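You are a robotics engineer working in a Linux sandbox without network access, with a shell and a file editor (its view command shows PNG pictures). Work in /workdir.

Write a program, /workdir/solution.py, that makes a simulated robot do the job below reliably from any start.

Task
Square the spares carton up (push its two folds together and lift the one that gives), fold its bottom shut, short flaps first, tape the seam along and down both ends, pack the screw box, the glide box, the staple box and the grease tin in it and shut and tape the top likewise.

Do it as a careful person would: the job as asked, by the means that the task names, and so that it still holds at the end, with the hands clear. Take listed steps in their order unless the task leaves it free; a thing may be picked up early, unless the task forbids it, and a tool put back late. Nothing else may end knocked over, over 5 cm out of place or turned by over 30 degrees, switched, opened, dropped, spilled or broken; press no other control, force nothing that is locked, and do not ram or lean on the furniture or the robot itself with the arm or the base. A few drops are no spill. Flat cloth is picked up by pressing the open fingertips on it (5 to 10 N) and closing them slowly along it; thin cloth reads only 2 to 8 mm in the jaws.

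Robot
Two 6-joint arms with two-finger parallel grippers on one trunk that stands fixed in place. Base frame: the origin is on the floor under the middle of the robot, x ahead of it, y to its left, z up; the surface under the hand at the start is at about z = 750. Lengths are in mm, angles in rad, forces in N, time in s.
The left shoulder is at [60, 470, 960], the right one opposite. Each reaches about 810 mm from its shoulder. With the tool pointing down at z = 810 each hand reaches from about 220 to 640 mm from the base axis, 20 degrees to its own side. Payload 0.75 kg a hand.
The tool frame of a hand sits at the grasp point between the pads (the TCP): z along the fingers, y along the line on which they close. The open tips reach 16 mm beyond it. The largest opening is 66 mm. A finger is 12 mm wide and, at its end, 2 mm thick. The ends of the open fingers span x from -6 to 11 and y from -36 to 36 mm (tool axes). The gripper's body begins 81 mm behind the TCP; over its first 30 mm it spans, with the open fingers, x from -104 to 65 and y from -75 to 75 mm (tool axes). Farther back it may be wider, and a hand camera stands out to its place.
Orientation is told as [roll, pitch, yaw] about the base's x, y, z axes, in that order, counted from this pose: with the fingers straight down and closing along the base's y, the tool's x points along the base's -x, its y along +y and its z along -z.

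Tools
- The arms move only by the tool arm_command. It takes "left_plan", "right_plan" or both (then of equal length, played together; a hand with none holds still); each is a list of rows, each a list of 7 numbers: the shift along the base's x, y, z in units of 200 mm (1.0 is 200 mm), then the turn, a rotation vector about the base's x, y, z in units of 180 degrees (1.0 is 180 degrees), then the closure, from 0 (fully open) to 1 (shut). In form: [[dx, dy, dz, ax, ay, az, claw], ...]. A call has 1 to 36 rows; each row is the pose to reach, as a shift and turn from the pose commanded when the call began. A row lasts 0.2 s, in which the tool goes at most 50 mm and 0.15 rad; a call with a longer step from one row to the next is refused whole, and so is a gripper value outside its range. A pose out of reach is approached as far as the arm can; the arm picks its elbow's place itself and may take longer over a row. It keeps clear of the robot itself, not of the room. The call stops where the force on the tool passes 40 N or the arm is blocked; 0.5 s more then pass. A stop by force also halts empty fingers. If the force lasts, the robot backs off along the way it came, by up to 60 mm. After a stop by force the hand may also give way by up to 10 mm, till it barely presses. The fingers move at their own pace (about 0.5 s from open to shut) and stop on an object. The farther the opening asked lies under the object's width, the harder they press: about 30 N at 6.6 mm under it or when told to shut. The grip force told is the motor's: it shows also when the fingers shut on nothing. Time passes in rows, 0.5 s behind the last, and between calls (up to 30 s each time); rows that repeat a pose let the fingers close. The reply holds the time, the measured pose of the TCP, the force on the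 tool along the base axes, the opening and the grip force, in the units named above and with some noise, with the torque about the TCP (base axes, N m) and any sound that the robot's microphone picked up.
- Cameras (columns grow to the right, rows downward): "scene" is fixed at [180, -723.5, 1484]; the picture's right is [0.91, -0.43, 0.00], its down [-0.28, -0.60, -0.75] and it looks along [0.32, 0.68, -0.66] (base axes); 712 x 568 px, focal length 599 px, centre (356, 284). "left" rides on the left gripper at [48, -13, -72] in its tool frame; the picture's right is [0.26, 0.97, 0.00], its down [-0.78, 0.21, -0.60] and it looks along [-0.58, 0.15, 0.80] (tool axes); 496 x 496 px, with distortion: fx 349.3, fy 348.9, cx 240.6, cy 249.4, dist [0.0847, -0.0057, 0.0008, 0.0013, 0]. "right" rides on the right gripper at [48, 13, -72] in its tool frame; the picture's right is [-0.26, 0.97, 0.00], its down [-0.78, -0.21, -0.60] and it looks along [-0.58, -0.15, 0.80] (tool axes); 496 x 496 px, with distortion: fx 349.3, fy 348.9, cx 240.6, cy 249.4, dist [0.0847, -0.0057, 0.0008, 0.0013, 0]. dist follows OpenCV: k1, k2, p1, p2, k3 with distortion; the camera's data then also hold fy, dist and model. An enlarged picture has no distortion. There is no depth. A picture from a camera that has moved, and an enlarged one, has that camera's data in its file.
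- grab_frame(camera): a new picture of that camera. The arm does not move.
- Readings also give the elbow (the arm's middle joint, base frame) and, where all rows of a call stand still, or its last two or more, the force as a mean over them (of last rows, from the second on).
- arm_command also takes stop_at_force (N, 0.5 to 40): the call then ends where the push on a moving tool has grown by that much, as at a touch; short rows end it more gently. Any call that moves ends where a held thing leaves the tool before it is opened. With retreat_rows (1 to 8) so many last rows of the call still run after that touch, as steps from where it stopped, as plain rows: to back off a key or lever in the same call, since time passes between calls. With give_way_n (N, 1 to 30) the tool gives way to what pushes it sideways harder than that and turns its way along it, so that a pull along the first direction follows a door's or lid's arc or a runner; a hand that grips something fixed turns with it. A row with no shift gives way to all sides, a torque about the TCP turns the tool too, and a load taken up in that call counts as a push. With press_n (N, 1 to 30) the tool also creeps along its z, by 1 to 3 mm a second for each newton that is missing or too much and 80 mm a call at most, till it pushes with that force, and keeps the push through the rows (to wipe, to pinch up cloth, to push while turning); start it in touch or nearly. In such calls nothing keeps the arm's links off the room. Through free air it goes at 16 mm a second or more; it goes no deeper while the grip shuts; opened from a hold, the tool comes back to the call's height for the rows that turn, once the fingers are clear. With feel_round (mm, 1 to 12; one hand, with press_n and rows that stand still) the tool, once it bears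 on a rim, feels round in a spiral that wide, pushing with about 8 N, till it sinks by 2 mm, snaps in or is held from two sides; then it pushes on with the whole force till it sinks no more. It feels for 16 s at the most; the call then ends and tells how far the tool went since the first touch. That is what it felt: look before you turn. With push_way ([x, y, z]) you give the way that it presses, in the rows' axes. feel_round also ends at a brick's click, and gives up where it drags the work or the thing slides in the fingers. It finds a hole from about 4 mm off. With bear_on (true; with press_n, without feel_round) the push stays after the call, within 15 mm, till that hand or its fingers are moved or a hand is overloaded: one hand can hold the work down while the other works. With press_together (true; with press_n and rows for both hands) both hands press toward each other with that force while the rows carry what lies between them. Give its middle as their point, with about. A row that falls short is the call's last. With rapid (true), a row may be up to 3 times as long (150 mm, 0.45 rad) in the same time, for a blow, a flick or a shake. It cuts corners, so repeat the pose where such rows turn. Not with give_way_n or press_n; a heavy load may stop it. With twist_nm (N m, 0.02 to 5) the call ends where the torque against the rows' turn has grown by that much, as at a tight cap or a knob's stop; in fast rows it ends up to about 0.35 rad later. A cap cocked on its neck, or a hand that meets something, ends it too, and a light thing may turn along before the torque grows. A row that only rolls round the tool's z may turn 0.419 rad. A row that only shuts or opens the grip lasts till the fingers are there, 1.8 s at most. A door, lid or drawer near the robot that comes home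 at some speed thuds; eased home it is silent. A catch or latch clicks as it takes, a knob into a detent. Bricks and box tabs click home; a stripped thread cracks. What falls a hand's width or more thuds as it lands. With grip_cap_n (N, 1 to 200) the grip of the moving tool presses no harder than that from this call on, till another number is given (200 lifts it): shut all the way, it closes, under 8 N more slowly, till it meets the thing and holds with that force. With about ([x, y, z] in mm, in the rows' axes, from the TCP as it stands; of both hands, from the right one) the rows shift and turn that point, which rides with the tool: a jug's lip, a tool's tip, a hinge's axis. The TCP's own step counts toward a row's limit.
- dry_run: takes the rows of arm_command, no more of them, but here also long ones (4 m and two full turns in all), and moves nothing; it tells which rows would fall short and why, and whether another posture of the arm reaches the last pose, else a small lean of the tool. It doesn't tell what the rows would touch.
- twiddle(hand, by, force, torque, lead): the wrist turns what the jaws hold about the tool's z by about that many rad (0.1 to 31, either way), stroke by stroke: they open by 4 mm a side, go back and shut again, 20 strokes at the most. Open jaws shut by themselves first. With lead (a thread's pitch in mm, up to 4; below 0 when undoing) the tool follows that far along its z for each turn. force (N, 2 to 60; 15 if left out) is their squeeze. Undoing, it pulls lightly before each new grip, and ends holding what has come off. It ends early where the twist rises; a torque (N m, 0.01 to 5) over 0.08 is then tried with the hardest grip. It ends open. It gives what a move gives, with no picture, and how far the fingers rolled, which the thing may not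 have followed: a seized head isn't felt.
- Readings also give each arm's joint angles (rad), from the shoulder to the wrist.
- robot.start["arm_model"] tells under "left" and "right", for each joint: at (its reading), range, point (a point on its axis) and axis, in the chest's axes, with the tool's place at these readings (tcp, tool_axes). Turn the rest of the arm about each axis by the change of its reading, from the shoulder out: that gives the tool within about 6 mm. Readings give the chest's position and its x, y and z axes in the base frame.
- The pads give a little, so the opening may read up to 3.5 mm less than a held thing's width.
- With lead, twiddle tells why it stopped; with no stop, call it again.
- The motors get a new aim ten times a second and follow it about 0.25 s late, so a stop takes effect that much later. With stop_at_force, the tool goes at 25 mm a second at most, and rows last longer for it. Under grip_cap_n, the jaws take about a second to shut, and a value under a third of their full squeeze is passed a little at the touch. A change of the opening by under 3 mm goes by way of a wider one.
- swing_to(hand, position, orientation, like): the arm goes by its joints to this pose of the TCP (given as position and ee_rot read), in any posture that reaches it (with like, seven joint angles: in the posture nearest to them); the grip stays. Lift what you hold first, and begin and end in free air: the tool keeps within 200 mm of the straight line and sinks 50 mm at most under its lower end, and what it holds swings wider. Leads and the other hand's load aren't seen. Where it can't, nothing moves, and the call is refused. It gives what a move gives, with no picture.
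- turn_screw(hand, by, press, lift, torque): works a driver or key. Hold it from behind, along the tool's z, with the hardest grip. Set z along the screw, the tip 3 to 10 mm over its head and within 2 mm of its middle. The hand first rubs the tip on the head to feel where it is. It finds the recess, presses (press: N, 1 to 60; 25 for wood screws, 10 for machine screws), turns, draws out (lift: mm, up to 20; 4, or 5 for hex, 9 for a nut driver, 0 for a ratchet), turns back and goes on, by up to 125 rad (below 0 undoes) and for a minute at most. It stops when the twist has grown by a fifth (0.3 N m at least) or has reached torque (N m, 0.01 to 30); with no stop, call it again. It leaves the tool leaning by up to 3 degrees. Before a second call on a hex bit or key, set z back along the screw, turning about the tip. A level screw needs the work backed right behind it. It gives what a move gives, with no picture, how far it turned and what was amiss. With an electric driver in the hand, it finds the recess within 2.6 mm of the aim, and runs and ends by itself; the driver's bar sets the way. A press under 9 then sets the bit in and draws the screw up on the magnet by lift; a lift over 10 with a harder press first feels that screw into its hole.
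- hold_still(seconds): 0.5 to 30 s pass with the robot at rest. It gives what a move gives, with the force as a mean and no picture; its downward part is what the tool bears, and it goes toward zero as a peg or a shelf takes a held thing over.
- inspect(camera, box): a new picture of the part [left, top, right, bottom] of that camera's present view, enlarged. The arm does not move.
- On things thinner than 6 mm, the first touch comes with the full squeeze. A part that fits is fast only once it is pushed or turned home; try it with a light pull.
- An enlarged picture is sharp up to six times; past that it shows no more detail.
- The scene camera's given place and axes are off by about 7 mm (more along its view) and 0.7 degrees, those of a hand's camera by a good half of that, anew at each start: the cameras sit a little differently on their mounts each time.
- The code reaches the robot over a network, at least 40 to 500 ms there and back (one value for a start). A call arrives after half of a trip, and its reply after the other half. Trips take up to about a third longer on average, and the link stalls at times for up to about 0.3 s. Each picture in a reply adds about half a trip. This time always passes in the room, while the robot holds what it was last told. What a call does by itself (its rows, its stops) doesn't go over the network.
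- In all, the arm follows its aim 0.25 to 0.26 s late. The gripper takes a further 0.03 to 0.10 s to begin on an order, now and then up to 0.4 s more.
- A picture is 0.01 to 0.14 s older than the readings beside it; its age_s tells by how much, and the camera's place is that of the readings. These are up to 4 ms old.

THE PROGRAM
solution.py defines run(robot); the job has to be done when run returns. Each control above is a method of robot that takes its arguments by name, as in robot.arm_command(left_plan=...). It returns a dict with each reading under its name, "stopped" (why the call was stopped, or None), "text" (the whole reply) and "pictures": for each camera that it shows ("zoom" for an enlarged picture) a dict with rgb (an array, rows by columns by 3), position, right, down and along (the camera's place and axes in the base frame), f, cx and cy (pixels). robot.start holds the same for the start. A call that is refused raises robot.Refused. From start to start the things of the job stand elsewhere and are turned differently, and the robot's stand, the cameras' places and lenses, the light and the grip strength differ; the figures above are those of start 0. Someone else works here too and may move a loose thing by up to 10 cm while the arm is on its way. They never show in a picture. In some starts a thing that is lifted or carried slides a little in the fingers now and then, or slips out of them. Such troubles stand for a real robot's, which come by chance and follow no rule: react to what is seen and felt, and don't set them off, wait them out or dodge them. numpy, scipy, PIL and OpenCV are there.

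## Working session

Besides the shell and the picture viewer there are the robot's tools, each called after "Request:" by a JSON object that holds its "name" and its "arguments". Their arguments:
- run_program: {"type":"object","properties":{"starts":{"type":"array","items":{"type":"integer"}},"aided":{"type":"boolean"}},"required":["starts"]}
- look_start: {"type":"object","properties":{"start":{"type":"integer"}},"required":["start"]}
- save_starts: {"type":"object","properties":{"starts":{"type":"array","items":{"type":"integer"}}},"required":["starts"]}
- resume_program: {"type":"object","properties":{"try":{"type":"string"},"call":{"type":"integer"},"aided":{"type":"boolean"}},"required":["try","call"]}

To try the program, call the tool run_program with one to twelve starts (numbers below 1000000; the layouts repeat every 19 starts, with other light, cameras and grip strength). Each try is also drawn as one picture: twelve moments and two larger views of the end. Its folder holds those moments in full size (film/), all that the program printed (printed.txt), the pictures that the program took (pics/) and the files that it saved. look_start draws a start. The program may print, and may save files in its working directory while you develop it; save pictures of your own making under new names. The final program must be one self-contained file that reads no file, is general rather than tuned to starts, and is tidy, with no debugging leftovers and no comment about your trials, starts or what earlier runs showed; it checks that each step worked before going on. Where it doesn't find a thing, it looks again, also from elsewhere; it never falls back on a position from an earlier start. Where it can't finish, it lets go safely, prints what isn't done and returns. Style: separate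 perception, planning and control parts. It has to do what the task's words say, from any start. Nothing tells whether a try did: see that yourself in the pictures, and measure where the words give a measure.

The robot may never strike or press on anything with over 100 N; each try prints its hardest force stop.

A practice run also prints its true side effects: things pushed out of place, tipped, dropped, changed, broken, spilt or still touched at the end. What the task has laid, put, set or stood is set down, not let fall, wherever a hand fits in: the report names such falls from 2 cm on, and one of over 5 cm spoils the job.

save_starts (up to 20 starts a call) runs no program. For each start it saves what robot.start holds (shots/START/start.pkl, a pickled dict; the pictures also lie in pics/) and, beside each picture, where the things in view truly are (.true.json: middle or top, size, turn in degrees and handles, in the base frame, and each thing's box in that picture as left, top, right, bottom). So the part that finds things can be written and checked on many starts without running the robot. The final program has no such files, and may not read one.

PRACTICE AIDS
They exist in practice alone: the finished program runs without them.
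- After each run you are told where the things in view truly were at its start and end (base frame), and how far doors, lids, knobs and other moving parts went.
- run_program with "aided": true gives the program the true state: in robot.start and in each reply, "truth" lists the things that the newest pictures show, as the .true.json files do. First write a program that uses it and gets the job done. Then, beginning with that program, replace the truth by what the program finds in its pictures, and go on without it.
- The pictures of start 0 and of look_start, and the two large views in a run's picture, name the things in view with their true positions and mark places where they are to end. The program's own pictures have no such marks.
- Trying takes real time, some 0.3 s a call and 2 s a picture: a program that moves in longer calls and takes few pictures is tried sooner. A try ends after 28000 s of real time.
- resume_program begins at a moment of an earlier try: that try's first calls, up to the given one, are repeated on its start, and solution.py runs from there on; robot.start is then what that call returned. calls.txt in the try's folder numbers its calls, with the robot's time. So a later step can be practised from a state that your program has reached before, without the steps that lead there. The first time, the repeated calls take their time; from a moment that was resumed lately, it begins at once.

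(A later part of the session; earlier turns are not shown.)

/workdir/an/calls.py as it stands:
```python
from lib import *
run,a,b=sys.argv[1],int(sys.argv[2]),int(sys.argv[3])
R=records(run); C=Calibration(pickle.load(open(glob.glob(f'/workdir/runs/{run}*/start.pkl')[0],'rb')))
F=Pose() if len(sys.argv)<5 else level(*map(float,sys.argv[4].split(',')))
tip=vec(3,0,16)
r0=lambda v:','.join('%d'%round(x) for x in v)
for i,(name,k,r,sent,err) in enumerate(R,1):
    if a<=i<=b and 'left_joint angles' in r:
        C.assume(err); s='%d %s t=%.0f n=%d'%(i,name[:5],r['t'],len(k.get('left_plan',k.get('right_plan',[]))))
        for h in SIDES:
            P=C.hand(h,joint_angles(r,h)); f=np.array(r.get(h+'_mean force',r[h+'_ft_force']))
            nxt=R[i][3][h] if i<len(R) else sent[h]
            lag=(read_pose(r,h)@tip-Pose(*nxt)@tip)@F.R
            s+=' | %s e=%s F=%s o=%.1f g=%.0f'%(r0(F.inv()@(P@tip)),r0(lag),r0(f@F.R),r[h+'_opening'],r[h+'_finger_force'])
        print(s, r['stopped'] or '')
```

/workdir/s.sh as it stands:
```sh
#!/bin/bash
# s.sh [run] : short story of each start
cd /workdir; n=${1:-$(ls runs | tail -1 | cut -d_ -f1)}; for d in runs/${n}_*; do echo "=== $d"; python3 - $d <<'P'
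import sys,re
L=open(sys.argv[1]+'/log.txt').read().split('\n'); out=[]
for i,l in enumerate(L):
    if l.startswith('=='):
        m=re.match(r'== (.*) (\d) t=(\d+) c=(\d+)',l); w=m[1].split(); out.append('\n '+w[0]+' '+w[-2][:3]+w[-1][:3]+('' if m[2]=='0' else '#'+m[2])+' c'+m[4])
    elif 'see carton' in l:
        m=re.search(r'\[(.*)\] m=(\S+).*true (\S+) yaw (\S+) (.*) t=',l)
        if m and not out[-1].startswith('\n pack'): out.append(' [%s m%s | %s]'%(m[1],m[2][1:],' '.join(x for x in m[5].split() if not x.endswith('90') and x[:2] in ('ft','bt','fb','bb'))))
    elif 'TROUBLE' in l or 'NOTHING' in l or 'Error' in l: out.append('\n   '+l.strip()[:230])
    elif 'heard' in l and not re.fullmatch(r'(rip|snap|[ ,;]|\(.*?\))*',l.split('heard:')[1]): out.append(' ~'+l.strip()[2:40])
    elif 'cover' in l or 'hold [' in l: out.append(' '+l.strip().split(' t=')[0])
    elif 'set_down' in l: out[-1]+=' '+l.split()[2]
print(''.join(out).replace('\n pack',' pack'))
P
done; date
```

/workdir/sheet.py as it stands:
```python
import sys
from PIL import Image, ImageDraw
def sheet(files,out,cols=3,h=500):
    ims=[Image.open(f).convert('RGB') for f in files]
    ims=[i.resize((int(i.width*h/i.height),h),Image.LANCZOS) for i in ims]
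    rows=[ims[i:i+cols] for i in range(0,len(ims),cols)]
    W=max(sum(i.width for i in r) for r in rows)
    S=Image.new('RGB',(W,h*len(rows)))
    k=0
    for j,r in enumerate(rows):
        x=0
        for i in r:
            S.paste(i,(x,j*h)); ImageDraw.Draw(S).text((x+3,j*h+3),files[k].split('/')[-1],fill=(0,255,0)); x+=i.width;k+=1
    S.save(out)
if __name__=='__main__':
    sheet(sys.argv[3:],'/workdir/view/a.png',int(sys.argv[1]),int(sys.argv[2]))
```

Request:
{"name": "run_program", "arguments": {"starts": [49,38,40,50,52,53,54,55,56], "aided": true}}

```text
start 49: the program ran to its end; ended at 1098 s after 564 calls; force stops 0; side effects: none; picture: runs/085_start49/film.png
truly, at the start (base frame, mm): spares carton middle [370.0, -106.0, 752.0], turned -92.0 degrees; screw box middle [384.0, 136.0, 771.0], turned 96.0 degrees; spares carton inside top [328.0, -105.0, 828.0], turned -92.0 degrees; glide box middle [270.0, 216.0, 781.0], turned 96.0 degrees; staple box middle [372.0, 227.0, 768.0], turned 96.0 degrees; grease tin middle [280.0, 125.0, 774.0], turned 96.0 degrees; picking tray middle [327.0, 176.0, 757.0], turned 96.0 degrees; spares carton front bottom flap middle [284.0, -104.0, 752.0], turned to 0.0 degrees (shut 90.0, open 0.0); spares carton left bottom flap middle [289.0, -69.0, 758.0], turned to 0.0 degrees (shut 90.0, open 0.0); spares carton back bottom flap middle [280.0, -253.0, 761.0], turned to 0.0 degrees (shut 90.0, open 0.0); spares carton left wall middle [371.0, -71.0, 758.0], turned to 2.0 degrees (shut 90.0, open 0.0); spares carton back wall middle [366.0, -256.0, 761.0], turned to 178.0 degrees (shut 90.0, open 0.0); spares carton left top flap middle [454.0, -73.0, 758.0], turned to 0.0 degrees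 (shut 90.0, open 0.0); spares carton front top flap middle [457.0, -109.0, 752.0], turned to 0.0 degrees (shut 90.0, open 0.0); spares carton back top flap middle [452.0, -258.0, 761.0], turned to 0.0 degrees (shut 90.0, open 0.0); cross-head screwdriver middle [566.0, 150.0, 764.0], turned -95.0 degrees
truly, at the end (base frame, mm): spares carton middle [392.0, -102.0, 800.0], turned -56.0 degrees; carton leaflet middle [670.0, -260.0, 963.0], turned -90.0 degrees; spares carton front top flap middle [360.0, -123.0, 848.0], turned to 90.3 degrees (shut 90.0, open 0.0); spares carton back top flap middle [300.0, -172.0, 848.0], turned to 90.1 degrees (shut 90.0, open 0.0)
truly, parts that move: spares carton front bottom flap turns from 90 (shut) to 0 (open) degrees: 0 at the start, 0 to 90.3 on the way, 90 at the end; spares carton left bottom flap turns from 90 (shut) to 0 (open) degrees: 0 at the start, 0 to 156.9 on the way, 89.7 at the end; spares carton back bottom flap turns from 90 (shut) to 0 (open) degrees: 0 at the start, 0 to 90.3 on the way, 90 at the end; spares carton left wall turns from 90 (shut) to 0 (open) degrees: 2 at the start, 2 to 135 on the way, 87.6 at the end; spares carton back wall turns from 90 (shut) to 0 (open) degrees: 178 at the start, 45 to 178 on the way, 92.4 at the end; spares carton left top flap turns from 90 (shut) to 0 (open) degrees: 0 at the start, 0 to 92.1 on the way, 90 at the end; spares carton front top flap turns from 90 (shut) to 0 (open) degrees: 0 at the start, -35.9 to 90.3 on the way, 90.3 at the end; spares carton back top flap turns from 90 (shut) to 0 (open) degrees: 0 at the start, -42.2 to 90.3 on the way, 90.1 at the end
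The carton is packed, shut and taped.

start 38: the program ran to its end; ended at 1114 s after 565 calls; force stops 0; side effects: none; picture: runs/085_start38/film.png
truly, at the start (base frame, mm): spares carton middle [442.0, -150.0, 752.0], turned -101.0 degrees; screw box middle [449.0, 157.0, 771.0], turned 64.0 degrees; spares carton inside top [401.0, -142.0, 828.0], turned -101.0 degrees; glide box middle [397.0, 285.0, 781.0], turned 64.0 degrees; staple box middle [488.0, 240.0, 768.0], turned 64.0 degrees; grease tin middle [356.0, 203.0, 774.0], turned 64.0 degrees; picking tray middle [423.0, 221.0, 757.0], turned 64.0 degrees; spares carton left bottom flap middle [368.0, -100.0, 758.0], turned to 0.0 degrees (shut 90.0, open 0.0); spares carton front bottom flap middle [357.0, -133.0, 752.0], turned to 0.0 degrees (shut 90.0, open 0.0); spares carton back bottom flap middle [329.0, -280.0, 761.0], turned to 0.0 degrees (shut 90.0, open 0.0); spares carton left wall middle [449.0, -115.0, 758.0], turned to 2.0 degrees (shut 90.0, open 0.0); spares carton right bottom flap middle [326.0, -316.0, 754.0], turned to -0.0 degrees (shut 90.0, open 0.0); spares carton back wall middle [413.0, -297.0, 761.0], turned to 178.0 degrees (shut 90.0, open 0.0); screw middle [636.0, -26.0, 821.0], turned -90.0 degrees; spares carton left top flap middle [530.0, -131.0, 758.0], turned to 0.0 degrees (shut 90.0, open 0.0); spares carton right wall middle [407.0, -332.0, 754.0], turned to 2.0 degrees (shut 90.0, open 0.0)
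truly, at the end (base frame, mm): spares carton middle [444.0, -106.0, 800.0], turned -55.0 degrees; spares carton right top flap middle [423.0, -214.0, 844.0], turned to 90.5 degrees (shut 90.0, open 0.0); spares carton back top flap middle [353.0, -177.0, 848.0], turned to 90.1 degrees (shut 90.0, open 0.0); spares carton front top flap middle [413.0, -128.0, 848.0], turned to 90.3 degrees (shut 90.0, open 0.0)
truly, parts that move: spares carton left bottom flap turns from 90 (shut) to 0 (open) degrees: 0 at the start, 0 to 157.6 on the way, 89.7 at the end; spares carton front bottom flap turns from 90 (shut) to 0 (open) degrees: 0 at the start, 0 to 90.3 on the way, 90 at the end; spares carton back bottom flap turns from 90 (shut) to 0 (open) degrees: 0 at the start, 0 to 90.3 on the way, 90 at the end; spares carton left wall turns from 90 (shut) to 0 (open) degrees: 2 at the start, 2 to 135 on the way, 87.5 at the end; spares carton right bottom flap turns from 90 (shut) to 0 (open) degrees: -0 at the start, -0 to 160.4 on the way, 89.7 at the end; spares carton back wall turns from 90 (shut) to 0 (open) degrees: 178 at the start, 45 to 178 on the way, 92.5 at the end; spares carton left top flap turns from 90 (shut) to 0 (open) degrees: 0 at the start, 0 to 92.1 on the way, 90 at the end; spares carton right wall turns from 90 (shut) to 0 (open) degrees: 2 at the start, 2 to 135 on the way, 87.5 at the end
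The carton is packed, shut and taped.

start 40: the program ran to its end; ended at 1130 s after 588 calls; force stops 0; side effects: none; picture: runs/085_start40/film.png
truly, at the start (base frame, mm): screw box middle [327.0, 243.0, 771.0], turned -12.0 degrees; spares carton inside top [298.0, 28.0, 828.0], turned -91.0 degrees; glide box middle [438.0, 325.0, 781.0], turned -12.0 degrees; staple box middle [417.0, 226.0, 768.0], turned -12.0 degrees; grease tin middle [348.0, 344.0, 774.0], turned -12.0 degrees; spares carton left wall middle [341.0, 62.0, 758.0], turned to 2.0 degrees (shut 90.0, open 0.0); spares carton front top flap middle [427.0, 25.0, 752.0], turned to 0.0 degrees (shut 90.0, open 0.0); spares carton left top flap middle [424.0, 60.0, 758.0], turned to 0.0 degrees (shut 90.0, open 0.0); spares carton back wall middle [337.0, -123.0, 761.0], turned to 178.0 degrees (shut 90.0, open 0.0); spares carton front bottom flap middle [254.0, 29.0, 752.0], turned to 0.0 degrees (shut 90.0, open 0.0); spares carton left bottom flap middle [259.0, 64.0, 758.0], turned to 0.0 degrees (shut 90.0, open 0.0); spares carton back top flap middle [424.0, -125.0, 761.0], turned to 0.0 degrees (shut 90.0, open 0.0); spares carton back bottom flap middle [251.0, -121.0, 761.0], turned to 0.0 degrees (shut 90.0, open 0.0); picking tray middle [382.0, 284.0, 757.0], turned -12.0 degrees; carton leaflet middle [720.0, -110.0, 963.0], turned -90.0 degrees; cross-head screwdriver middle [616.0, 300.0, 764.0], turned -95.0 degrees
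truly, at the end (base frame, mm): spares carton middle [387.0, -102.0, 800.0], turned -55.0 degrees; spares carton right top flap middle [367.0, -210.0, 844.0], turned to 90.1 degrees (shut 90.0, open 0.0); spares carton front top flap middle [356.0, -124.0, 848.0], turned to 90.3 degrees (shut 90.0, open 0.0); spares carton back top flap middle [296.0, -173.0, 848.0], turned to 90.1 degrees (shut 90.0, open 0.0)
truly, parts that move: spares carton left wall turns from 90 (shut) to 0 (open) degrees: 2 at the start, 2 to 135 on the way, 87.4 at the end; spares carton front top flap turns from 90 (shut) to 0 (open) degrees: 0 at the start, -34 to 90.3 on the way, 90.3 at the end; spares carton left top flap turns from 90 (shut) to 0 (open) degrees: 0 at the start, 0 to 92.1 on the way, 90 at the end; spares carton back wall turns from 90 (shut) to 0 (open) degrees: 178 at the start, 45 to 178 on the way, 92.6 at the end; spares carton front bottom flap turns from 90 (shut) to 0 (open) degrees: 0 at the start, 0 to 90.3 on the way, 90 at the end; spares carton left bottom flap turns from 90 (shut) to 0 (open) degrees: 0 at the start, 0 to 155.1 on the way, 89.7 at the end; spares carton back top flap turns from 90 (shut) to 0 (open) degrees: 0 at the start, -41.4 to 90.3 on the way, 90.1 at the end; spares carton back bottom flap turns from 90 (shut) to 0 (open) degrees: 0 at the start, 0 to 90.3 on the way, 90 at the end
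Trouble on try 1 to place it for packing: left hand out of reach, approached as far as the arm can
The carton is packed, shut and taped.

start 50: the program ran to its end; ended at 1164 s after 569 calls; force stops 0; side effects: none; picture: runs/085_start50/film.png
truly, at the start (base frame, mm): spares carton middle [385.0, -47.0, 752.0], turned -100.0 degrees; screw box middle [371.0, 320.0, 772.0], turned 0.0 degrees; spares carton inside top [344.0, -39.0, 828.0], turned -100.0 degrees; glide box middle [463.0, 423.0, 783.0], turned 0.0 degrees; staple box middle [463.0, 321.0, 769.0], turned 0.0 degrees; grease tin middle [371.0, 424.0, 776.0], turned 0.0 degrees; spares carton left wall middle [391.0, -12.0, 758.0], turned to 2.0 degrees (shut 90.0, open 0.0); spares carton left bottom flap middle [310.0, 2.0, 758.0], turned to 0.0 degrees (shut 90.0, open 0.0); spares carton front bottom flap middle [300.0, -32.0, 752.0], turned to 0.0 degrees (shut 90.0, open 0.0); spares carton back wall middle [358.0, -194.0, 761.0], turned to 178.0 degrees (shut 90.0, open 0.0); spares carton left top flap middle [472.0, -27.0, 758.0], turned to 0.0 degrees (shut 90.0, open 0.0); spares carton front top flap middle [470.0, -62.0, 752.0], turned to 0.0 degrees (shut 90.0, open 0.0); spares carton back bottom flap middle [273.0, -179.0, 761.0], turned to 0.0 degrees (shut 90.0, open 0.0); picking tray middle [416.0, 371.0, 758.0], turned 0.0 degrees; spares carton back top flap middle [443.0, -210.0, 761.0], turned to 0.0 degrees (shut 90.0, open 0.0); cross-head screwdriver middle [616.0, 300.0, 764.0], turned -95.0 degrees
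truly, at the end (base frame, mm): spares carton middle [403.0, -101.0, 800.0], turned -54.0 degrees; spares carton front top flap middle [372.0, -123.0, 848.0], turned to 90.3 degrees (shut 90.0, open 0.0); spares carton back top flap middle [313.0, -174.0, 848.0], turned to 90.0 degrees (shut 90.0, open 0.0)
truly, parts that move: spares carton left wall turns from 90 (shut) to 0 (open) degrees: 2 at the start, 2 to 135 on the way, 87.5 at the end; spares carton left bottom flap turns from 90 (shut) to 0 (open) degrees: 0 at the start, 0 to 156.1 on the way, 89.7 at the end; spares carton front bottom flap turns from 90 (shut) to 0 (open) degrees: 0 at the start, 0 to 90.3 on the way, 90 at the end; spares carton back wall turns from 90 (shut) to 0 (open) degrees: 178 at the start, 45 to 178 on the way, 92.5 at the end; spares carton left top flap turns from 90 (shut) to 0 (open) degrees: 0 at the start, 0 to 92 on the way, 90 at the end; spares carton front top flap turns from 90 (shut) to 0 (open) degrees: 0 at the start, -38.3 to 90.3 on the way, 90.3 at the end; spares carton back bottom flap turns from 90 (shut) to 0 (open) degrees: 0 at the start, 0 to 90.3 on the way, 90 at the end; spares carton back top flap turns from 90 (shut) to 0 (open) degrees: 0 at the start, -41.6 to 90.3 on the way, 90 at the end
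The carton is packed, shut and taped.

start 52: the program ran to its end; ended at 705 s after 294 calls; force stops 3, the hardest at 42 N; side effects: none; picture: runs/085_start52/film.png
truly, at the start (base frame, mm): spares carton middle [329.0, 0.0, 752.0], turned -90.0 degrees; screw box middle [259.0, 306.0, 771.0], turned 5.0 degrees; spares carton inside top [287.0, 0.0, 828.0], turned -90.0 degrees; glide box middle [342.0, 418.0, 781.0], turned 5.0 degrees; staple box middle [350.0, 316.0, 768.0], turned 5.0 degrees; grease tin middle [250.0, 410.0, 774.0], turned 5.0 degrees; spares carton left wall middle [330.0, 35.0, 758.0], turned to 2.0 degrees (shut 90.0, open 0.0); spares carton left bottom flap middle [247.0, 35.0, 758.0], turned to 0.0 degrees (shut 90.0, open 0.0); spares carton front bottom flap middle [243.0, 0.0, 752.0], turned to 0.0 degrees (shut 90.0, open 0.0); spares carton left top flap middle [412.0, 35.0, 758.0], turned to 0.0 degrees (shut 90.0, open 0.0); spares carton front top flap middle [416.0, 0.0, 752.0], turned to 0.0 degrees (shut 90.0, open 0.0); spares carton back wall middle [329.0, -150.0, 761.0], turned to 178.0 degrees (shut 90.0, open 0.0); spares carton back bottom flap middle [243.0, -150.0, 761.0], turned to 0.0 degrees (shut 90.0, open 0.0); spares carton back top flap middle [416.0, -150.0, 761.0], turned to 0.0 degrees (shut 90.0, open 0.0); picking tray middle [300.0, 362.0, 757.0], turned 5.0 degrees; cross-head screwdriver middle [566.0, 300.0, 764.0], turned -95.0 degrees
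truly, at the end (base frame, mm): spares carton middle [359.0, -115.0, 905.0], turned -79.0 degrees; screw box middle [259.0, 306.0, 771.0], turned 5.0 degrees; glide box middle [342.0, 418.0, 781.0], turned 5.0 degrees; staple box middle [350.0, 316.0, 768.0], turned 5.0 degrees; grease tin middle [250.0, 410.0, 774.0], turned 5.0 degrees; spares carton front top flap middle [275.0, -132.0, 904.0], turned to 1.4 degrees (shut 90.0, open 0.0); spares carton front bottom flap middle [406.0, -106.0, 867.0], turned to 90.0 degrees (shut 90.0, open 0.0); carton leaflet middle [670.0, -110.0, 963.0], turned -90.0 degrees
truly, parts that move: spares carton left wall turns from 90 (shut) to 0 (open) degrees: 2 at the start, 2 to 135 on the way, 87.5 at the end; spares carton left bottom flap turns from 90 (shut) to 0 (open) degrees: 0 at the start, 0 to 156.6 on the way, 89.9 at the end; spares carton front bottom flap turns from 90 (shut) to 0 (open) degrees: 0 at the start, -1.4 to 90.3 on the way, 90 at the end; spares carton left top flap turns from 90 (shut) to 0 (open) degrees: 0 at the start, 0 to 0.1 on the way, 0.1 at the end; spares carton front top flap turns from 90 (shut) to 0 (open) degrees: 0 at the start, -1.9 to 1.6 on the way, 1.4 at the end; spares carton back wall turns from 90 (shut) to 0 (open) degrees: 178 at the start, 45 to 178 on the way, 92.5 at the end; spares carton back bottom flap turns from 90 (shut) to 0 (open) degrees: 0 at the start, -0.4 to 90.3 on the way, 89.8 at the end; spares carton back top flap turns from 90 (shut) to 0 (open) degrees: 0 at the start, 0 to 3.1 on the way, 0.9 at the end
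Trouble on try 1 to stand it upright: stopped in row 14 (right hand): the force on the tool passed its limit at 40 N (the readings are from after the stop); the commanded pose is now the measured one
Trouble on try 2 to stand it upright: stopped in row 14 (right hand): the force on the tool passed its limit at 42 N (the readings are from after the stop); the commanded pose is now the measured one
Trouble on try 3 to stand it upright: stopped in row 14 (right hand): the force on the tool passed its limit at 40 N (the readings are from after the stop); the commanded pose is now the measured one
Not done: stand it upright, place it for packing, open its flaps wide, pack the glide box, pack the screw box, pack the staple box, pack the grease tin, fold the top shut, tape the top

start 53: the program ran to its end; ended at 1326 s after 648 calls; force stops 0; side effects: none; picture: runs/085_start53/film.png
truly, at the start (base frame, mm): spares carton middle [362.0, -162.0, 752.0], turned -89.0 degrees; screw box middle [354.0, 271.0, 771.0], turned -167.0 degrees; spares carton inside top [320.0, -164.0, 828.0], turned -89.0 degrees; glide box middle [288.0, 149.0, 781.0], turned -167.0 degrees; staple box middle [265.0, 248.0, 768.0], turned -167.0 degrees; grease tin middle [378.0, 170.0, 774.0], turned -167.0 degrees; spares carton left wall middle [361.0, -127.0, 758.0], turned to 2.0 degrees (shut 90.0, open 0.0); spares carton left top flap middle [443.0, -125.0, 758.0], turned to 0.0 degrees (shut 90.0, open 0.0); spares carton front top flap middle [448.0, -160.0, 752.0], turned to 0.0 degrees (shut 90.0, open 0.0); picking tray middle [321.0, 210.0, 757.0], turned -167.0 degrees; spares carton left bottom flap middle [278.0, -129.0, 758.0], turned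 to 0.0 degrees (shut 90.0, open 0.0); spares carton front bottom flap middle [276.0, -165.0, 752.0], turned to 0.0 degrees (shut 90.0, open 0.0); spares carton back wall middle [366.0, -312.0, 761.0], turned to 178.0 degrees (shut 90.0, open 0.0); spares carton back top flap middle [452.0, -310.0, 761.0], turned to 0.0 degrees (shut 90.0, open 0.0); spares carton back bottom flap middle [279.0, -315.0, 761.0], turned to 0.0 degrees (shut 90.0, open 0.0); cross-head screwdriver middle [566.0, 150.0, 764.0], turned -95.0 degrees
truly, at the end (base frame, mm): spares carton middle [385.0, -99.0, 800.0], turned -54.0 degrees; carton leaflet middle [670.0, -260.0, 963.0], turned -90.0 degrees; spares carton front top flap middle [355.0, -122.0, 848.0], turned to 90.3 degrees (shut 90.0, open 0.0)
truly, parts that move: spares carton left wall turns from 90 (shut) to 0 (open) degrees: 2 at the start, 2 to 135 on the way, 87.4 at the end; spares carton left top flap turns from 90 (shut) to 0 (open) degrees: 0 at the start, 0 to 92 on the way, 90 at the end; spares carton front top flap turns from 90 (shut) to 0 (open) degrees: 0 at the start, -42.4 to 90.3 on the way, 90.3 at the end; spares carton left bottom flap turns from 90 (shut) to 0 (open) degrees: 0 at the start, 0 to 156.2 on the way, 89.7 at the end; spares carton front bottom flap turns from 90 (shut) to 0 (open) degrees: 0 at the start, 0 to 90.3 on the way, 90 at the end; spares carton back wall turns from 90 (shut) to 0 (open) degrees: 178 at the start, 45 to 178 on the way, 92.6 at the end; spares carton back top flap turns from 90 (shut) to 0 (open) degrees: 0 at the start, -42.3 to 90.3 on the way, 90.1 at the end; spares carton back bottom flap turns from 90 (shut) to 0 (open) degrees: 0 at the start,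 0 to 90.4 on the way, 90 at the end
Trouble on try 1 to pack the staple box: stopped in row 4 (left hand): the held thing left the tool; the commanded pose is now the measured one
The carton is packed, shut and taped.

start 54: the program ran to its end; ended at 1308 s after 565 calls; force stops 0; side effects: none; picture: runs/085_start54/film.png
truly, at the start (base frame, mm): spares carton middle [421.0, -57.0, 752.0], turned -90.0 degrees; screw box middle [372.0, 225.0, 771.0], turned 2.0 degrees; spares carton inside top [379.0, -57.0, 828.0], turned -90.0 degrees; glide box middle [460.0, 333.0, 781.0], turned 2.0 degrees; staple box middle [464.0, 231.0, 768.0], turned 2.0 degrees; grease tin middle [368.0, 329.0, 774.0], turned 2.0 degrees; spares carton front bottom flap middle [335.0, -57.0, 752.0], turned to 0.0 degrees (shut 90.0, open 0.0); spares carton left bottom flap middle [338.0, -22.0, 758.0], turned to 0.0 degrees (shut 90.0, open 0.0); spares carton back bottom flap middle [335.0, -207.0, 761.0], turned to 0.0 degrees (shut 90.0, open 0.0); spares carton left wall middle [421.0, -22.0, 758.0], turned to 2.0 degrees (shut 90.0, open 0.0); spares carton back wall middle [421.0, -207.0, 761.0], turned to 178.0 degrees (shut 90.0, open 0.0); spares carton right bottom flap middle [339.0, -242.0, 754.0], turned to -0.0 degrees (shut 90.0, open 0.0); spares carton right wall middle [421.0, -242.0, 754.0], turned to 2.0 degrees (shut 90.0, open 0.0); picking tray middle [416.0, 279.0, 757.0], turned 2.0 degrees; spares carton front top flap middle [507.0, -57.0, 752.0], turned to 0.0 degrees (shut 90.0, open 0.0); spares carton left top flap middle [503.0, -22.0, 758.0], turned to 0.0 degrees (shut 90.0, open 0.0)
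truly, at the end (base frame, mm): spares carton middle [439.0, -101.0, 800.0], turned -55.0 degrees; spares carton right top flap middle [420.0, -209.0, 843.0], turned to 90.9 degrees (shut 90.0, open 0.0); spares carton back top flap middle [349.0, -173.0, 848.0], turned to 90.1 degrees (shut 90.0, open 0.0); spares carton front top flap middle [408.0, -123.0, 848.0], turned to 90.3 degrees (shut 90.0, open 0.0)
truly, parts that move: spares carton front bottom flap turns from 90 (shut) to 0 (open) degrees: 0 at the start, 0 to 90.4 on the way, 90 at the end; spares carton left bottom flap turns from 90 (shut) to 0 (open) degrees: 0 at the start, 0 to 156.3 on the way, 89.7 at the end; spares carton back bottom flap turns from 90 (shut) to 0 (open) degrees: 0 at the start, 0 to 90.3 on the way, 90 at the end; spares carton left wall turns from 90 (shut) to 0 (open) degrees: 2 at the start, 2 to 135 on the way, 87.5 at the end; spares carton back wall turns from 90 (shut) to 0 (open) degrees: 178 at the start, 45 to 178 on the way, 92.5 at the end; spares carton right bottom flap turns from 90 (shut) to 0 (open) degrees: -0 at the start, -0 to 160.4 on the way, 89.7 at the end; spares carton right wall turns from 90 (shut) to 0 (open) degrees: 2 at the start, 2 to 135 on the way, 87.5 at the end; spares carton front top flap turns from 90 (shut) to 0 (open) degrees: 0 at the start, -41.1 to 90.3 on the way, 90.3 at the end
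The carton is packed, shut and taped.

start 55: the program ran to its end; ended at 1170 s after 566 calls; force stops 0; side effects: none; picture: runs/085_start55/film.png
truly, at the start (base frame, mm): spares carton middle [379.0, -100.0, 752.0], turned -90.0 degrees; screw box middle [328.0, 226.0, 771.0], turned -90.0 degrees; spares carton inside top [337.0, -100.0, 828.0], turned -90.0 degrees; glide box middle [432.0, 134.0, 781.0], turned -90.0 degrees; staple box middle [330.0, 134.0, 768.0], turned -90.0 degrees; grease tin middle [432.0, 226.0, 774.0], turned -90.0 degrees; spares carton left bottom flap middle [297.0, -65.0, 758.0], turned to 0.0 degrees (shut 90.0, open 0.0); spares carton front bottom flap middle [293.0, -100.0, 752.0], turned to 0.0 degrees (shut 90.0, open 0.0); picking tray middle [380.0, 180.0, 757.0], turned -90.0 degrees; spares carton left wall middle [379.0, -65.0, 758.0], turned to 2.0 degrees (shut 90.0, open 0.0); spares carton back bottom flap middle [293.0, -250.0, 761.0], turned to 0.0 degrees (shut 90.0, open 0.0); spares carton back wall middle [380.0, -250.0, 761.0], turned to 178.0 degrees (shut 90.0, open 0.0); spares carton left top flap middle [462.0, -65.0, 758.0], turned to 0.0 degrees (shut 90.0, open 0.0); spares carton right bottom flap middle [297.0, -285.0, 754.0], turned to -0.0 degrees (shut 90.0, open 0.0); spares carton front top flap middle [466.0, -100.0, 752.0], turned to 0.0 degrees (shut 90.0, open 0.0); spares carton right wall middle [380.0, -285.0, 754.0], turned to 2.0 degrees (shut 90.0, open 0.0)
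truly, at the end (base frame, mm): spares carton middle [398.0, -100.0, 800.0], turned -54.0 degrees; spares carton right top flap middle [380.0, -209.0, 844.0], turned to 90.2 degrees (shut 90.0, open 0.0); spares carton front top flap middle [368.0, -123.0, 848.0], turned to 90.3 degrees (shut 90.0, open 0.0); spares carton back top flap middle [309.0, -174.0, 848.0], turned to 90.1 degrees (shut 90.0, open 0.0)
truly, parts that move: spares carton left bottom flap turns from 90 (shut) to 0 (open) degrees: 0 at the start, 0 to 161.3 on the way, 89.7 at the end; spares carton front bottom flap turns from 90 (shut) to 0 (open) degrees: 0 at the start, 0 to 90.3 on the way, 90 at the end; spares carton left wall turns from 90 (shut) to 0 (open) degrees: 2 at the start, 2 to 135 on the way, 87.5 at the end; spares carton back bottom flap turns from 90 (shut) to 0 (open) degrees: 0 at the start, 0 to 90.3 on the way, 90 at the end; spares carton back wall turns from 90 (shut) to 0 (open) degrees: 178 at the start, 45 to 178 on the way, 92.5 at the end; spares carton left top flap turns from 90 (shut) to 0 (open) degrees: 0 at the start, 0 to 92.1 on the way, 90 at the end; spares carton right bottom flap turns from 90 (shut) to 0 (open) degrees: -0 at the start, -0 to 159.5 on the way, 89.7 at the end; spares carton front top flap turns from 90 (shut) to 0 (open) degrees: 0 at the start, -38.4 to 90.3 on the way, 90.3 at the end
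The carton is packed, shut and taped.

start 56: the program ran to its end; ended at 1181 s after 568 calls; force stops 0; side effects: none; picture: runs/085_start56/film.png
truly, at the start (base frame, mm): spares carton middle [404.0, -136.0, 752.0], turned -107.0 degrees; screw box middle [449.0, 282.0, 771.0], turned 109.0 degrees; spares carton inside top [363.0, -124.0, 828.0], turned -107.0 degrees; glide box middle [321.0, 334.0, 781.0], turned 109.0 degrees; staple box middle [417.0, 368.0, 768.0], turned 109.0 degrees; grease tin middle [351.0, 247.0, 774.0], turned 109.0 degrees; picking tray middle [385.0, 308.0, 757.0], turned 109.0 degrees; cross-head screwdriver middle [616.0, 200.0, 764.0], turned -95.0 degrees; spares carton left bottom flap middle [336.0, -78.0, 758.0], turned to 0.0 degrees (shut 90.0, open 0.0); screw middle [586.0, 24.0, 821.0], turned -90.0 degrees; spares carton front bottom flap middle [321.0, -110.0, 752.0], turned to 0.0 degrees (shut 90.0, open 0.0); screw middle [691.0, 214.0, 766.0], turned 93.0 degrees; screw middle [692.0, 175.0, 766.0], turned -45.0 degrees; screw middle [690.0, 169.0, 769.0], turned -159.0 degrees; screw middle [702.0, 209.0, 766.0], turned -59.0 degrees; screw middle [704.0, 198.0, 767.0], turned 120.0 degrees
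truly, at the end (base frame, mm): spares carton middle [418.0, -100.0, 800.0], turned -53.0 degrees; spares carton right top flap middle [401.0, -209.0, 843.0], turned to 92.3 degrees (shut 90.0, open 0.0); spares carton back top flap middle [329.0, -174.0, 848.0], turned to 90.1 degrees (shut 90.0, open 0.0); spares carton front top flap middle [387.0, -123.0, 848.0], turned to 90.3 degrees (shut 90.0, open 0.0)
truly, parts that move: spares carton left bottom flap turns from 90 (shut) to 0 (open) degrees: 0 at the start, 0 to 156.3 on the way, 89.7 at the end; spares carton front bottom flap turns from 90 (shut) to 0 (open) degrees: 0 at the start, 0 to 90.3 on the way, 90 at the end; spares carton left wall turns from 90 (shut) to 0 (open) degrees: 2 at the start, 2 to 135 on the way, 87.4 at the end; spares carton back bottom flap turns from 90 (shut) to 0 (open) degrees: 0 at the start, 0 to 90.3 on the way, 90 at the end; spares carton back top flap turns from 90 (shut) to 0 (open) degrees: 0 at the start, -39.6 to 90.3 on the way, 90.1 at the end; spares carton front top flap turns from 90 (shut) to 0 (open) degrees: 0 at the start, -43.3 to 90.3 on the way, 90.3 at the end; spares carton left top flap turns from 90 (shut) to 0 (open) degrees: 0 at the start, 0 to 92.1 on the way, 90 at the end; spares carton back wall turns from 90 (shut) to 0 (open) degrees: 178 at the start, 45 to 178 on the way, 92.6 at the end
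The carton is packed, shut and taped.
```

```bash
cd /workdir && ./s.sh 085 | sed 's/\[[-0-9]*,[-0-9]*,7[45][0-9],/[/g' | grep -E "===|TROUBLE|NOTHING|pack|cover|#|~" | cut -c1-330
```

```text
=== runs/085_start38
 tape thebot c140 hold [-201.4, 34.6, -12.6] [2.1, -0.9, 1.1] [-51,87,88,88,49,45 m.90 | fbf47 bbf49] [-51,87,90,90,90,90 m.90 | ] cover [1.0, 1.0, 1.0]
 open flawid c253 [-55,93,-5,-4,-17,-18 m.82 | btf-18 ftf-16] pack glibox c262 -2.4 -3.1 pack scrbox c307 -4.7 -2.2 pack stabox c352 -4.5 -0.2 pack gretin c397 -1.9 -2.0
 tape thetop c500 hold [-202.5, 35.0, -10.7] [-1.1, -1.9, 0.3] [-55,92,72,88,46,47 m.84 | btf49 ftf49] [-55,92,90,90,90,90 m.78 | ] cover [1.0, 1.0, 1.0]
=== runs/085_start40
   disc NOTHING grease tin
   disc NOTHING grease tin [-91,2,0,0,0,0 m.92 | ]
 tape thebot c144 hold [-201.6, 32.6, -11.8] [-0.3, -0.2, 2.3] [-49,88,88,88,48,45 m.91 | fbf47 bbf49] [-49,87,90,90,90,90 m.86 | ] cover [1.0, 1.0, 1.0]
   TROUBLE Trouble('left hand out of reach, approached as far as the arm can') t=569 c=250 @ move:1143 < together:1148 < slide:1338 < place:1629 [-56,93,-1,0,0,2 m.78 | ]
 place forpac#1 c261 [-53,93,-3,-3,-1,0 m.81 | ]
 open flawid c272 [-55,92,-3,-3,-15,-17 m.81 | ftf-14 btf-18] pack glibox c281 -0.0 -2.9 pack scrbox c327 0.1 -2.1 pack stabox c372 0.7 -1.2 pack gretin c418 0.6 -4.2
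 tape thetop c525 hold [-202.1, 35.0, -11.5] [3.6, -0.7, 2.7] [-54,93,70,88,47,47 m.83 | ftf48 btf48] [-54,93,90,90,90,90 m.79 | ] cover [1.0, 1.0, 1.0]
=== runs/085_start49
 tape thebot c140 hold [-200.6, 34.4, -11.7] [-2.7, -1.6, -0.1] [-49,88,88,88,49,45 m.87 | fbf47 bbf48] [-49,87,90,90,90,90 m.88 | ] cover [1.0, 1.0, 1.0]
 open flawid c253 [-55,93,-5,-4,-16,-18 m.81 | ftf-15 btf-18] pack glibox c262 -1.7 1.2 pack scrbox c306 -2.2 0.0 pack stabox c351 -2.9 -1.2 pack gretin c395 -3.5 -2.5
 tape thetop c498 hold [-200.3, 34.3, -15.0] [3.0, 1.5, 0.3] [-55,93,72,88,47,47 m.85 | ftf48 btf48] [-55,92,90,90,90,90 m.75 | ] cover [1.0, 1.0, 1.0]
=== runs/085_start50
   disc NOTHING grease tin [-100,2,0,0,0,0 m.86 | ]
 tape thebot c143 hold [-201.8, 33.3, -13.2] [0.1, -0.9, 2.7] [-49,87,88,88,50,45 m.91 | fbf47 bbf48] [-49,87,90,90,90,90 m.92 | ] cover [1.0, 1.0, 1.0]
 open flawid c255 [-54,92,-4,-2,-17,-18 m.82 | ftf-17 btf-18] pack glibox c264 0.9 -1.7 pack scrbox c309 0.4 -0.5 pack stabox c354 0.8 1.0 pack gretin c399 -1.7 -1.7
 tape thetop c506 hold [-203.0, 34.2, -11.8] [-1.4, -1.2, 0.5] [-54,92,73,88,47,47 m.85 | ftf49 btf49] [-54,92,90,90,90,90 m.77 | ] cover [1.0, 1.0, 1.0]
=== runs/085_start52
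 tape thebot c135 hold [-202.4, 32.9, -12.5] [0.6, -1.0, 1.3] [-48,88,88,88,49,46 m.83 | fbf47 bbf49] [-48,87,90,90,90,90 m.82 | ] cover [1.0, 1.0, 1.0]
   TROUBLE Trouble('stopped in row 14 (right hand): the force on the tool passed its limit at 40 N (the readings are from after the stop); the commanded pose is  t=549 c=227 @ move:1143 < together:1148 < carry:1325 < roll:1623 [-77,93,-1,-2,2,3 m.83 | ]
 stand itupr#1 c242
   TROUBLE Trouble('stopped in row 14 (right hand): the force on the tool passed its limit at 42 N (the readings are from after the stop); the commanded pose is  t=613 c=253 @ move:1143 < together:1148 < carry:1325 < roll:1623 [-84,93,0,-3,1,4 m.83 | ]
 stand itupr#2 c268
   TROUBLE Trouble('stopped in row 14 (right hand): the force on the tool passed its limit at 40 N (the readings are from after the stop); the commanded pose is  t=677 c=279 @ move:1143 < together:1148 < carry:1325 < roll:1623
=== runs/085_start53
 tape thebot c142 hold [-199.1, 32.7, -11.1] [-1.0, -3.2, 0.4] [-50,88,87,88,49,46 m.90 | fbf47 bbf49] [-50,87,90,90,90,90 m.93 | ] cover [0.98, 1.0, 0.5]
 tape thebot#1 c204 hold [-203.9, 32.8, -15.4] [6.1, 0.3, -0.7] [-50,88,90,90,91,90 m.96 | ] [-50,87,90,90,90,90 m.91 | ] cover [1.0, 1.0, 1.0]
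 open flawid c317 [-54,92,-4,-2,-19,-18 m.82 | ftf-19 btf-18] pack glibox c326 -0.0 0.5 pack scrbox c371 5.2 -3.0 pack stabox c415
   TROUBLE Slip('stopped in row 4 (left hand): the held thing left the tool; the commanded pose is now the measured one') t=929 c=424 @ move:1143 < go:1151 < take_item:1469 < take:1675 < pack:1689 < <lambda>:1520 < <lambda>:1526 [-54,92,-4,-3,-19,-18 m.82 | ftf-19 btf-18] pack stabox#1 c435 5.7 -2.0 pack gretin c477 -2.1 -2.6
 tape thetop c583 hold [-197.9, 33.7, -11.8] [-1.4, -2.0, -0.3] [-54,93,73,88,47,47 m.86 | ftf48 btf48] [-54,93,90,90,90,90 m.79 | ] cover [1.0, 1.0, 1.0]
=== runs/085_start54
 tape thebot c140 hold [-200.5, 34.0, -12.8] [1.7, -1.3, 0.5] [-51,88,88,88,50,47 m.87 | fbf48 bbf50] [-51,87,90,90,90,90 m.87 | ] cover [1.0, 1.0, 1.0]
 open flawid c252 [-55,92,-4,-4,-19,-17 m.80 | ftf-18 btf-18] pack glibox c261 -0.7 -3.9 pack scrbox c306 0.2 -1.1 pack stabox c351 -1.8 -0.8 pack gretin c396 -1.2 -2.5
 tape thetop c499 hold [-200.5, 33.1, -13.0] [2.9, -0.2, -0.4] [-55,93,72,88,49,48 m.82 | ftf50 btf50] [-55,92,90,90,90,90 m.82 | ] cover [1.0, 1.0, 1.0]
=== runs/085_start55
 tape thebot c141 hold [-207.5, 34.5, -5.1] [-0.8, -5.3, -0.2] [-50,88,88,88,47,46 m.91 | fbf47 bbf49] [-50,87,90,90,90,90 m.90 | ] cover [1.0, 1.0, 1.0]
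 open flawid c253 [-54,92,-4,-4,-18,-18 m.80 | ftf-16 btf-18] pack glibox c262 -0.2 -0.1 pack scrbox c307 6.8 -1.0 pack stabox c349 -1.3 0.9 pack gretin c394 -5.5 -2.3
 tape thetop c501 hold [-203.9, 34.1, -8.9] [-1.5, -2.7, -0.3] [-54,92,73,88,46,48 m.86 | ftf49 btf50] [-54,92,90,90,90,90 m.80 | ] cover [1.0, 1.0, 1.0]
=== runs/085_start56
 tape thebot c141 hold [-200.7, 34.1, -13.6] [3.2, 0.6, 0.6] [-53,87,88,88,47,46 m.90 | fbf48 bbf49] [-53,87,90,90,90,90 m.83 | ] cover [1.0, 1.0, 1.0]
 open flawid c253 [-54,92,-5,-4,-20,-18 m.79 | btf-17 ftf-19] pack glibox c262 -0.8 2.5 pack scrbox c306 -1.0 -0.7 pack stabox c351 -0.7 -2.3 pack gretin c396 -2.8 -3.3
 tape thetop c500 hold [-202.5, 35.5, -9.9] [-1.3, -1.8, 0.1] [-54,92,74,88,46,47 m.83 | btf49 ftf49] [-54,92,90,90,90,90 m.70 | ] [-54,92,90,90,89,89 m.76 | ] cover [1.0, 1.0, 1.0]
```

View /workdir/runs/085_start52/film.png

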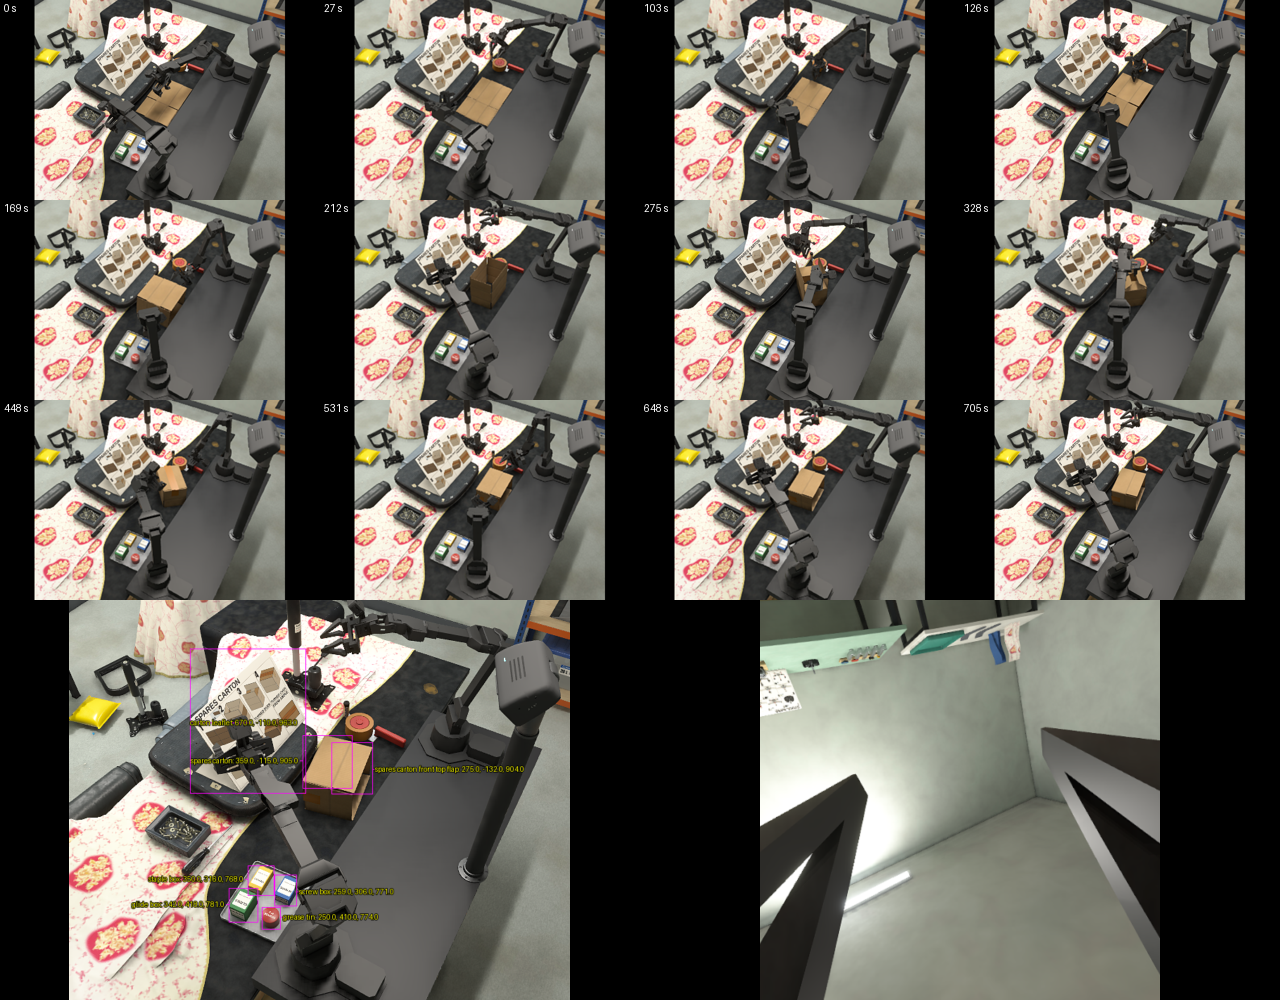

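```bash
cd /workdir && ls runs/085_start52/{v*,state*}; grep -n -A12 "== lay it" runs/085_start52/log.txt | cut -c1-250; ./py an/calls.py 085_start52 218 228 0,0,0,0 | cut -c1-200; rm -f view/a.png; python3 sheet.py 2 568 runs/085_start52/v*trouble.jpg
```

```text
runs/085_start52/state_0.pkl
runs/085_start52/state_135.pkl
runs/085_start52/state_196.pkl
runs/085_start52/state_216.pkl
runs/085_start52/state_33.pkl
runs/085_start52/state_60.pkl
runs/085_start52/state_78.pkl
runs/085_start52/state_97.pkl
runs/085_start52/v01_lift_fold.jpg
runs/085_start52/v02_overbend.jpg
runs/085_start52/v03_carry.jpg
runs/085_start52/v04_carry.jpg
runs/085_start52/v05_fold_short_flaps.jpg
runs/085_start52/v06_fold_long_flaps.jpg
runs/085_start52/v07_take_gun.jpg
runs/085_start52/v08_lay_strip.jpg
runs/085_start52/v09_put_gun.jpg
runs/085_start52/v10_carry.jpg
runs/085_start52/v11_trouble.jpg
runs/085_start52/v12_trouble.jpg
runs/085_start52/v13_trouble.jpg
46:== lay it on its side 0 t=455 c=196
47-    carry done   t=498 c=209
48-    see carton [320,-144,750,-86,92,-1,-2,1,2] m=0.84 d=0.4 Lc | true 324,-138,828 yaw -86 lw87 lbf90 fbf90 bbf90 rbf90 t=513 c=216
49-== stand it upright 0 t=513 c=216
50-      ! stopped 549.4 stopped in row 14 (right hand): the force on the tool passed its limit at 40 N (the readings are from after the stop); t
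51-   TROUBLE Trouble('stopped in row 14 (right hand): the force on the tool passed its limit at 40 N (the readings are from after the stop); the commanded pose is  t=549 c=227 @ move:1143 < together:1148 < carry:1325 < roll:1623
52-     t=549 | l p=304,-7,818 e=0,0,0 a=0.0 F=-1,2,0 o=66.0 | r p=392,-251,833 e=0,0,0 a=0.0 F=-4,-2,3 o=65.9
53-    see carton [362,-112,750,-77,93,-1,-2,2,3] m=0.83 d=0.3 Lc | true 366,-106,828 yaw -76 lw88 lbf90 fbf90 bbf90 rbf90 t=578 c=242
54-== stand it upright 1 t=578 c=242
55-      ! stopped 613.1 stopped in row 14 (right hand): the force on the tool passed its limit at 42 N (the readings are from after the stop); t
56-   TROUBLE Trouble('stopped in row 14 (right hand): the force on the tool passed its limit at 42 N (the readings are from after the stop); the commanded pose is  t=613 c=253 @ move:1143 < together:1148 < carry:1325 < roll:1623
57-     t=613 | l p=307,-6,819 e=0,0,0 a=0.0 F=1,1,-3 o=66.2 | r p=393,-252,834 e=0,0,0 a=0.0 F=-1,-2,0 o=65.9
58-    see carton [366,-115,750,-84,93,0,-3,1,4] m=0.83 d=0.3 Lc | true 370,-110,828 yaw -84 lw88 lbf90 fbf90 bbf90 rbf90 t=642 c=268
218 swing t=521 n=0 | 426,246,1444 e=5,-1,-10 F=-5,5,-5 o=66.0 g=0 | 450,-232,1283 e=6,3,-13 F=6,2,5 o=65.9 g=0 
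219 swing t=523 n=0 | 425,245,1444 e=5,-2,-9 F=-5,4,-5 o=66.0 g=0 | 426,-241,1437 e=3,1,-5 F=-2,0,2 o=65.9 g=0 
220 arm_c t=530 n=33 | 299,15,889 e=0,3,-6 F=1,-1,4 o=66.0 g=0 | 316,-299,896 e=-3,2,0 F=2,-1,4 o=65.9 g=0 
221 arm_c t=532 n=2 | 301,-9,852 e=-1,5,-8 F=-2,6,5 o=66.0 g=0 | 313,-277,856 e=-6,2,-1 F=-2,0,6 o=65.9 g=0 
222 arm_c t=533 n=2 | 302,-20,853 e=0,5,-7 F=-2,7,4 o=66.0 g=0 | 315,-269,855 e=-3,0,-2 F=-2,-1,8 o=65.9 g=0 
223 arm_c t=534 n=1 | 300,-19,853 e=0,3,-17 F=4,-8,-8 o=66.0 g=0 | 317,-268,855 e=-4,0,-6 F=-4,0,-9 o=65.9 g=0 
224 arm_c t=536 n=8 | 305,-28,856 e=19,19,-20 F=0,10,0 o=66.0 g=0 | 316,-263,855 e=15,-17,-4 F=1,-16,2 o=65.5 g=0 
225 arm_c t=544 n=36 | 325,-13,936 e=12,13,-23 F=9,4,-6 o=66.0 g=0 | 379,-242,937 e=10,-23,-8 F=-7,-14,0 o=65.9 g=0 
226 arm_c t=546 n=2 | 310,-18,934 e=6,9,-23 F=6,3,-7 o=66.0 g=0 | 387,-239,936 e=13,-25,-8 F=-6,-13,0 o=65.9 g=0 
227 arm_c t=549 n=14 | 301,-21,811 e=0,0,0 F=-1,2,0 o=66.0 g=0 | 383,-241,823 e=0,0,0 F=-4,-2,3 o=65.9 g=0 stopped in row 14 (right hand): the force on the tool passed its limit at 40 N (the readings 
```

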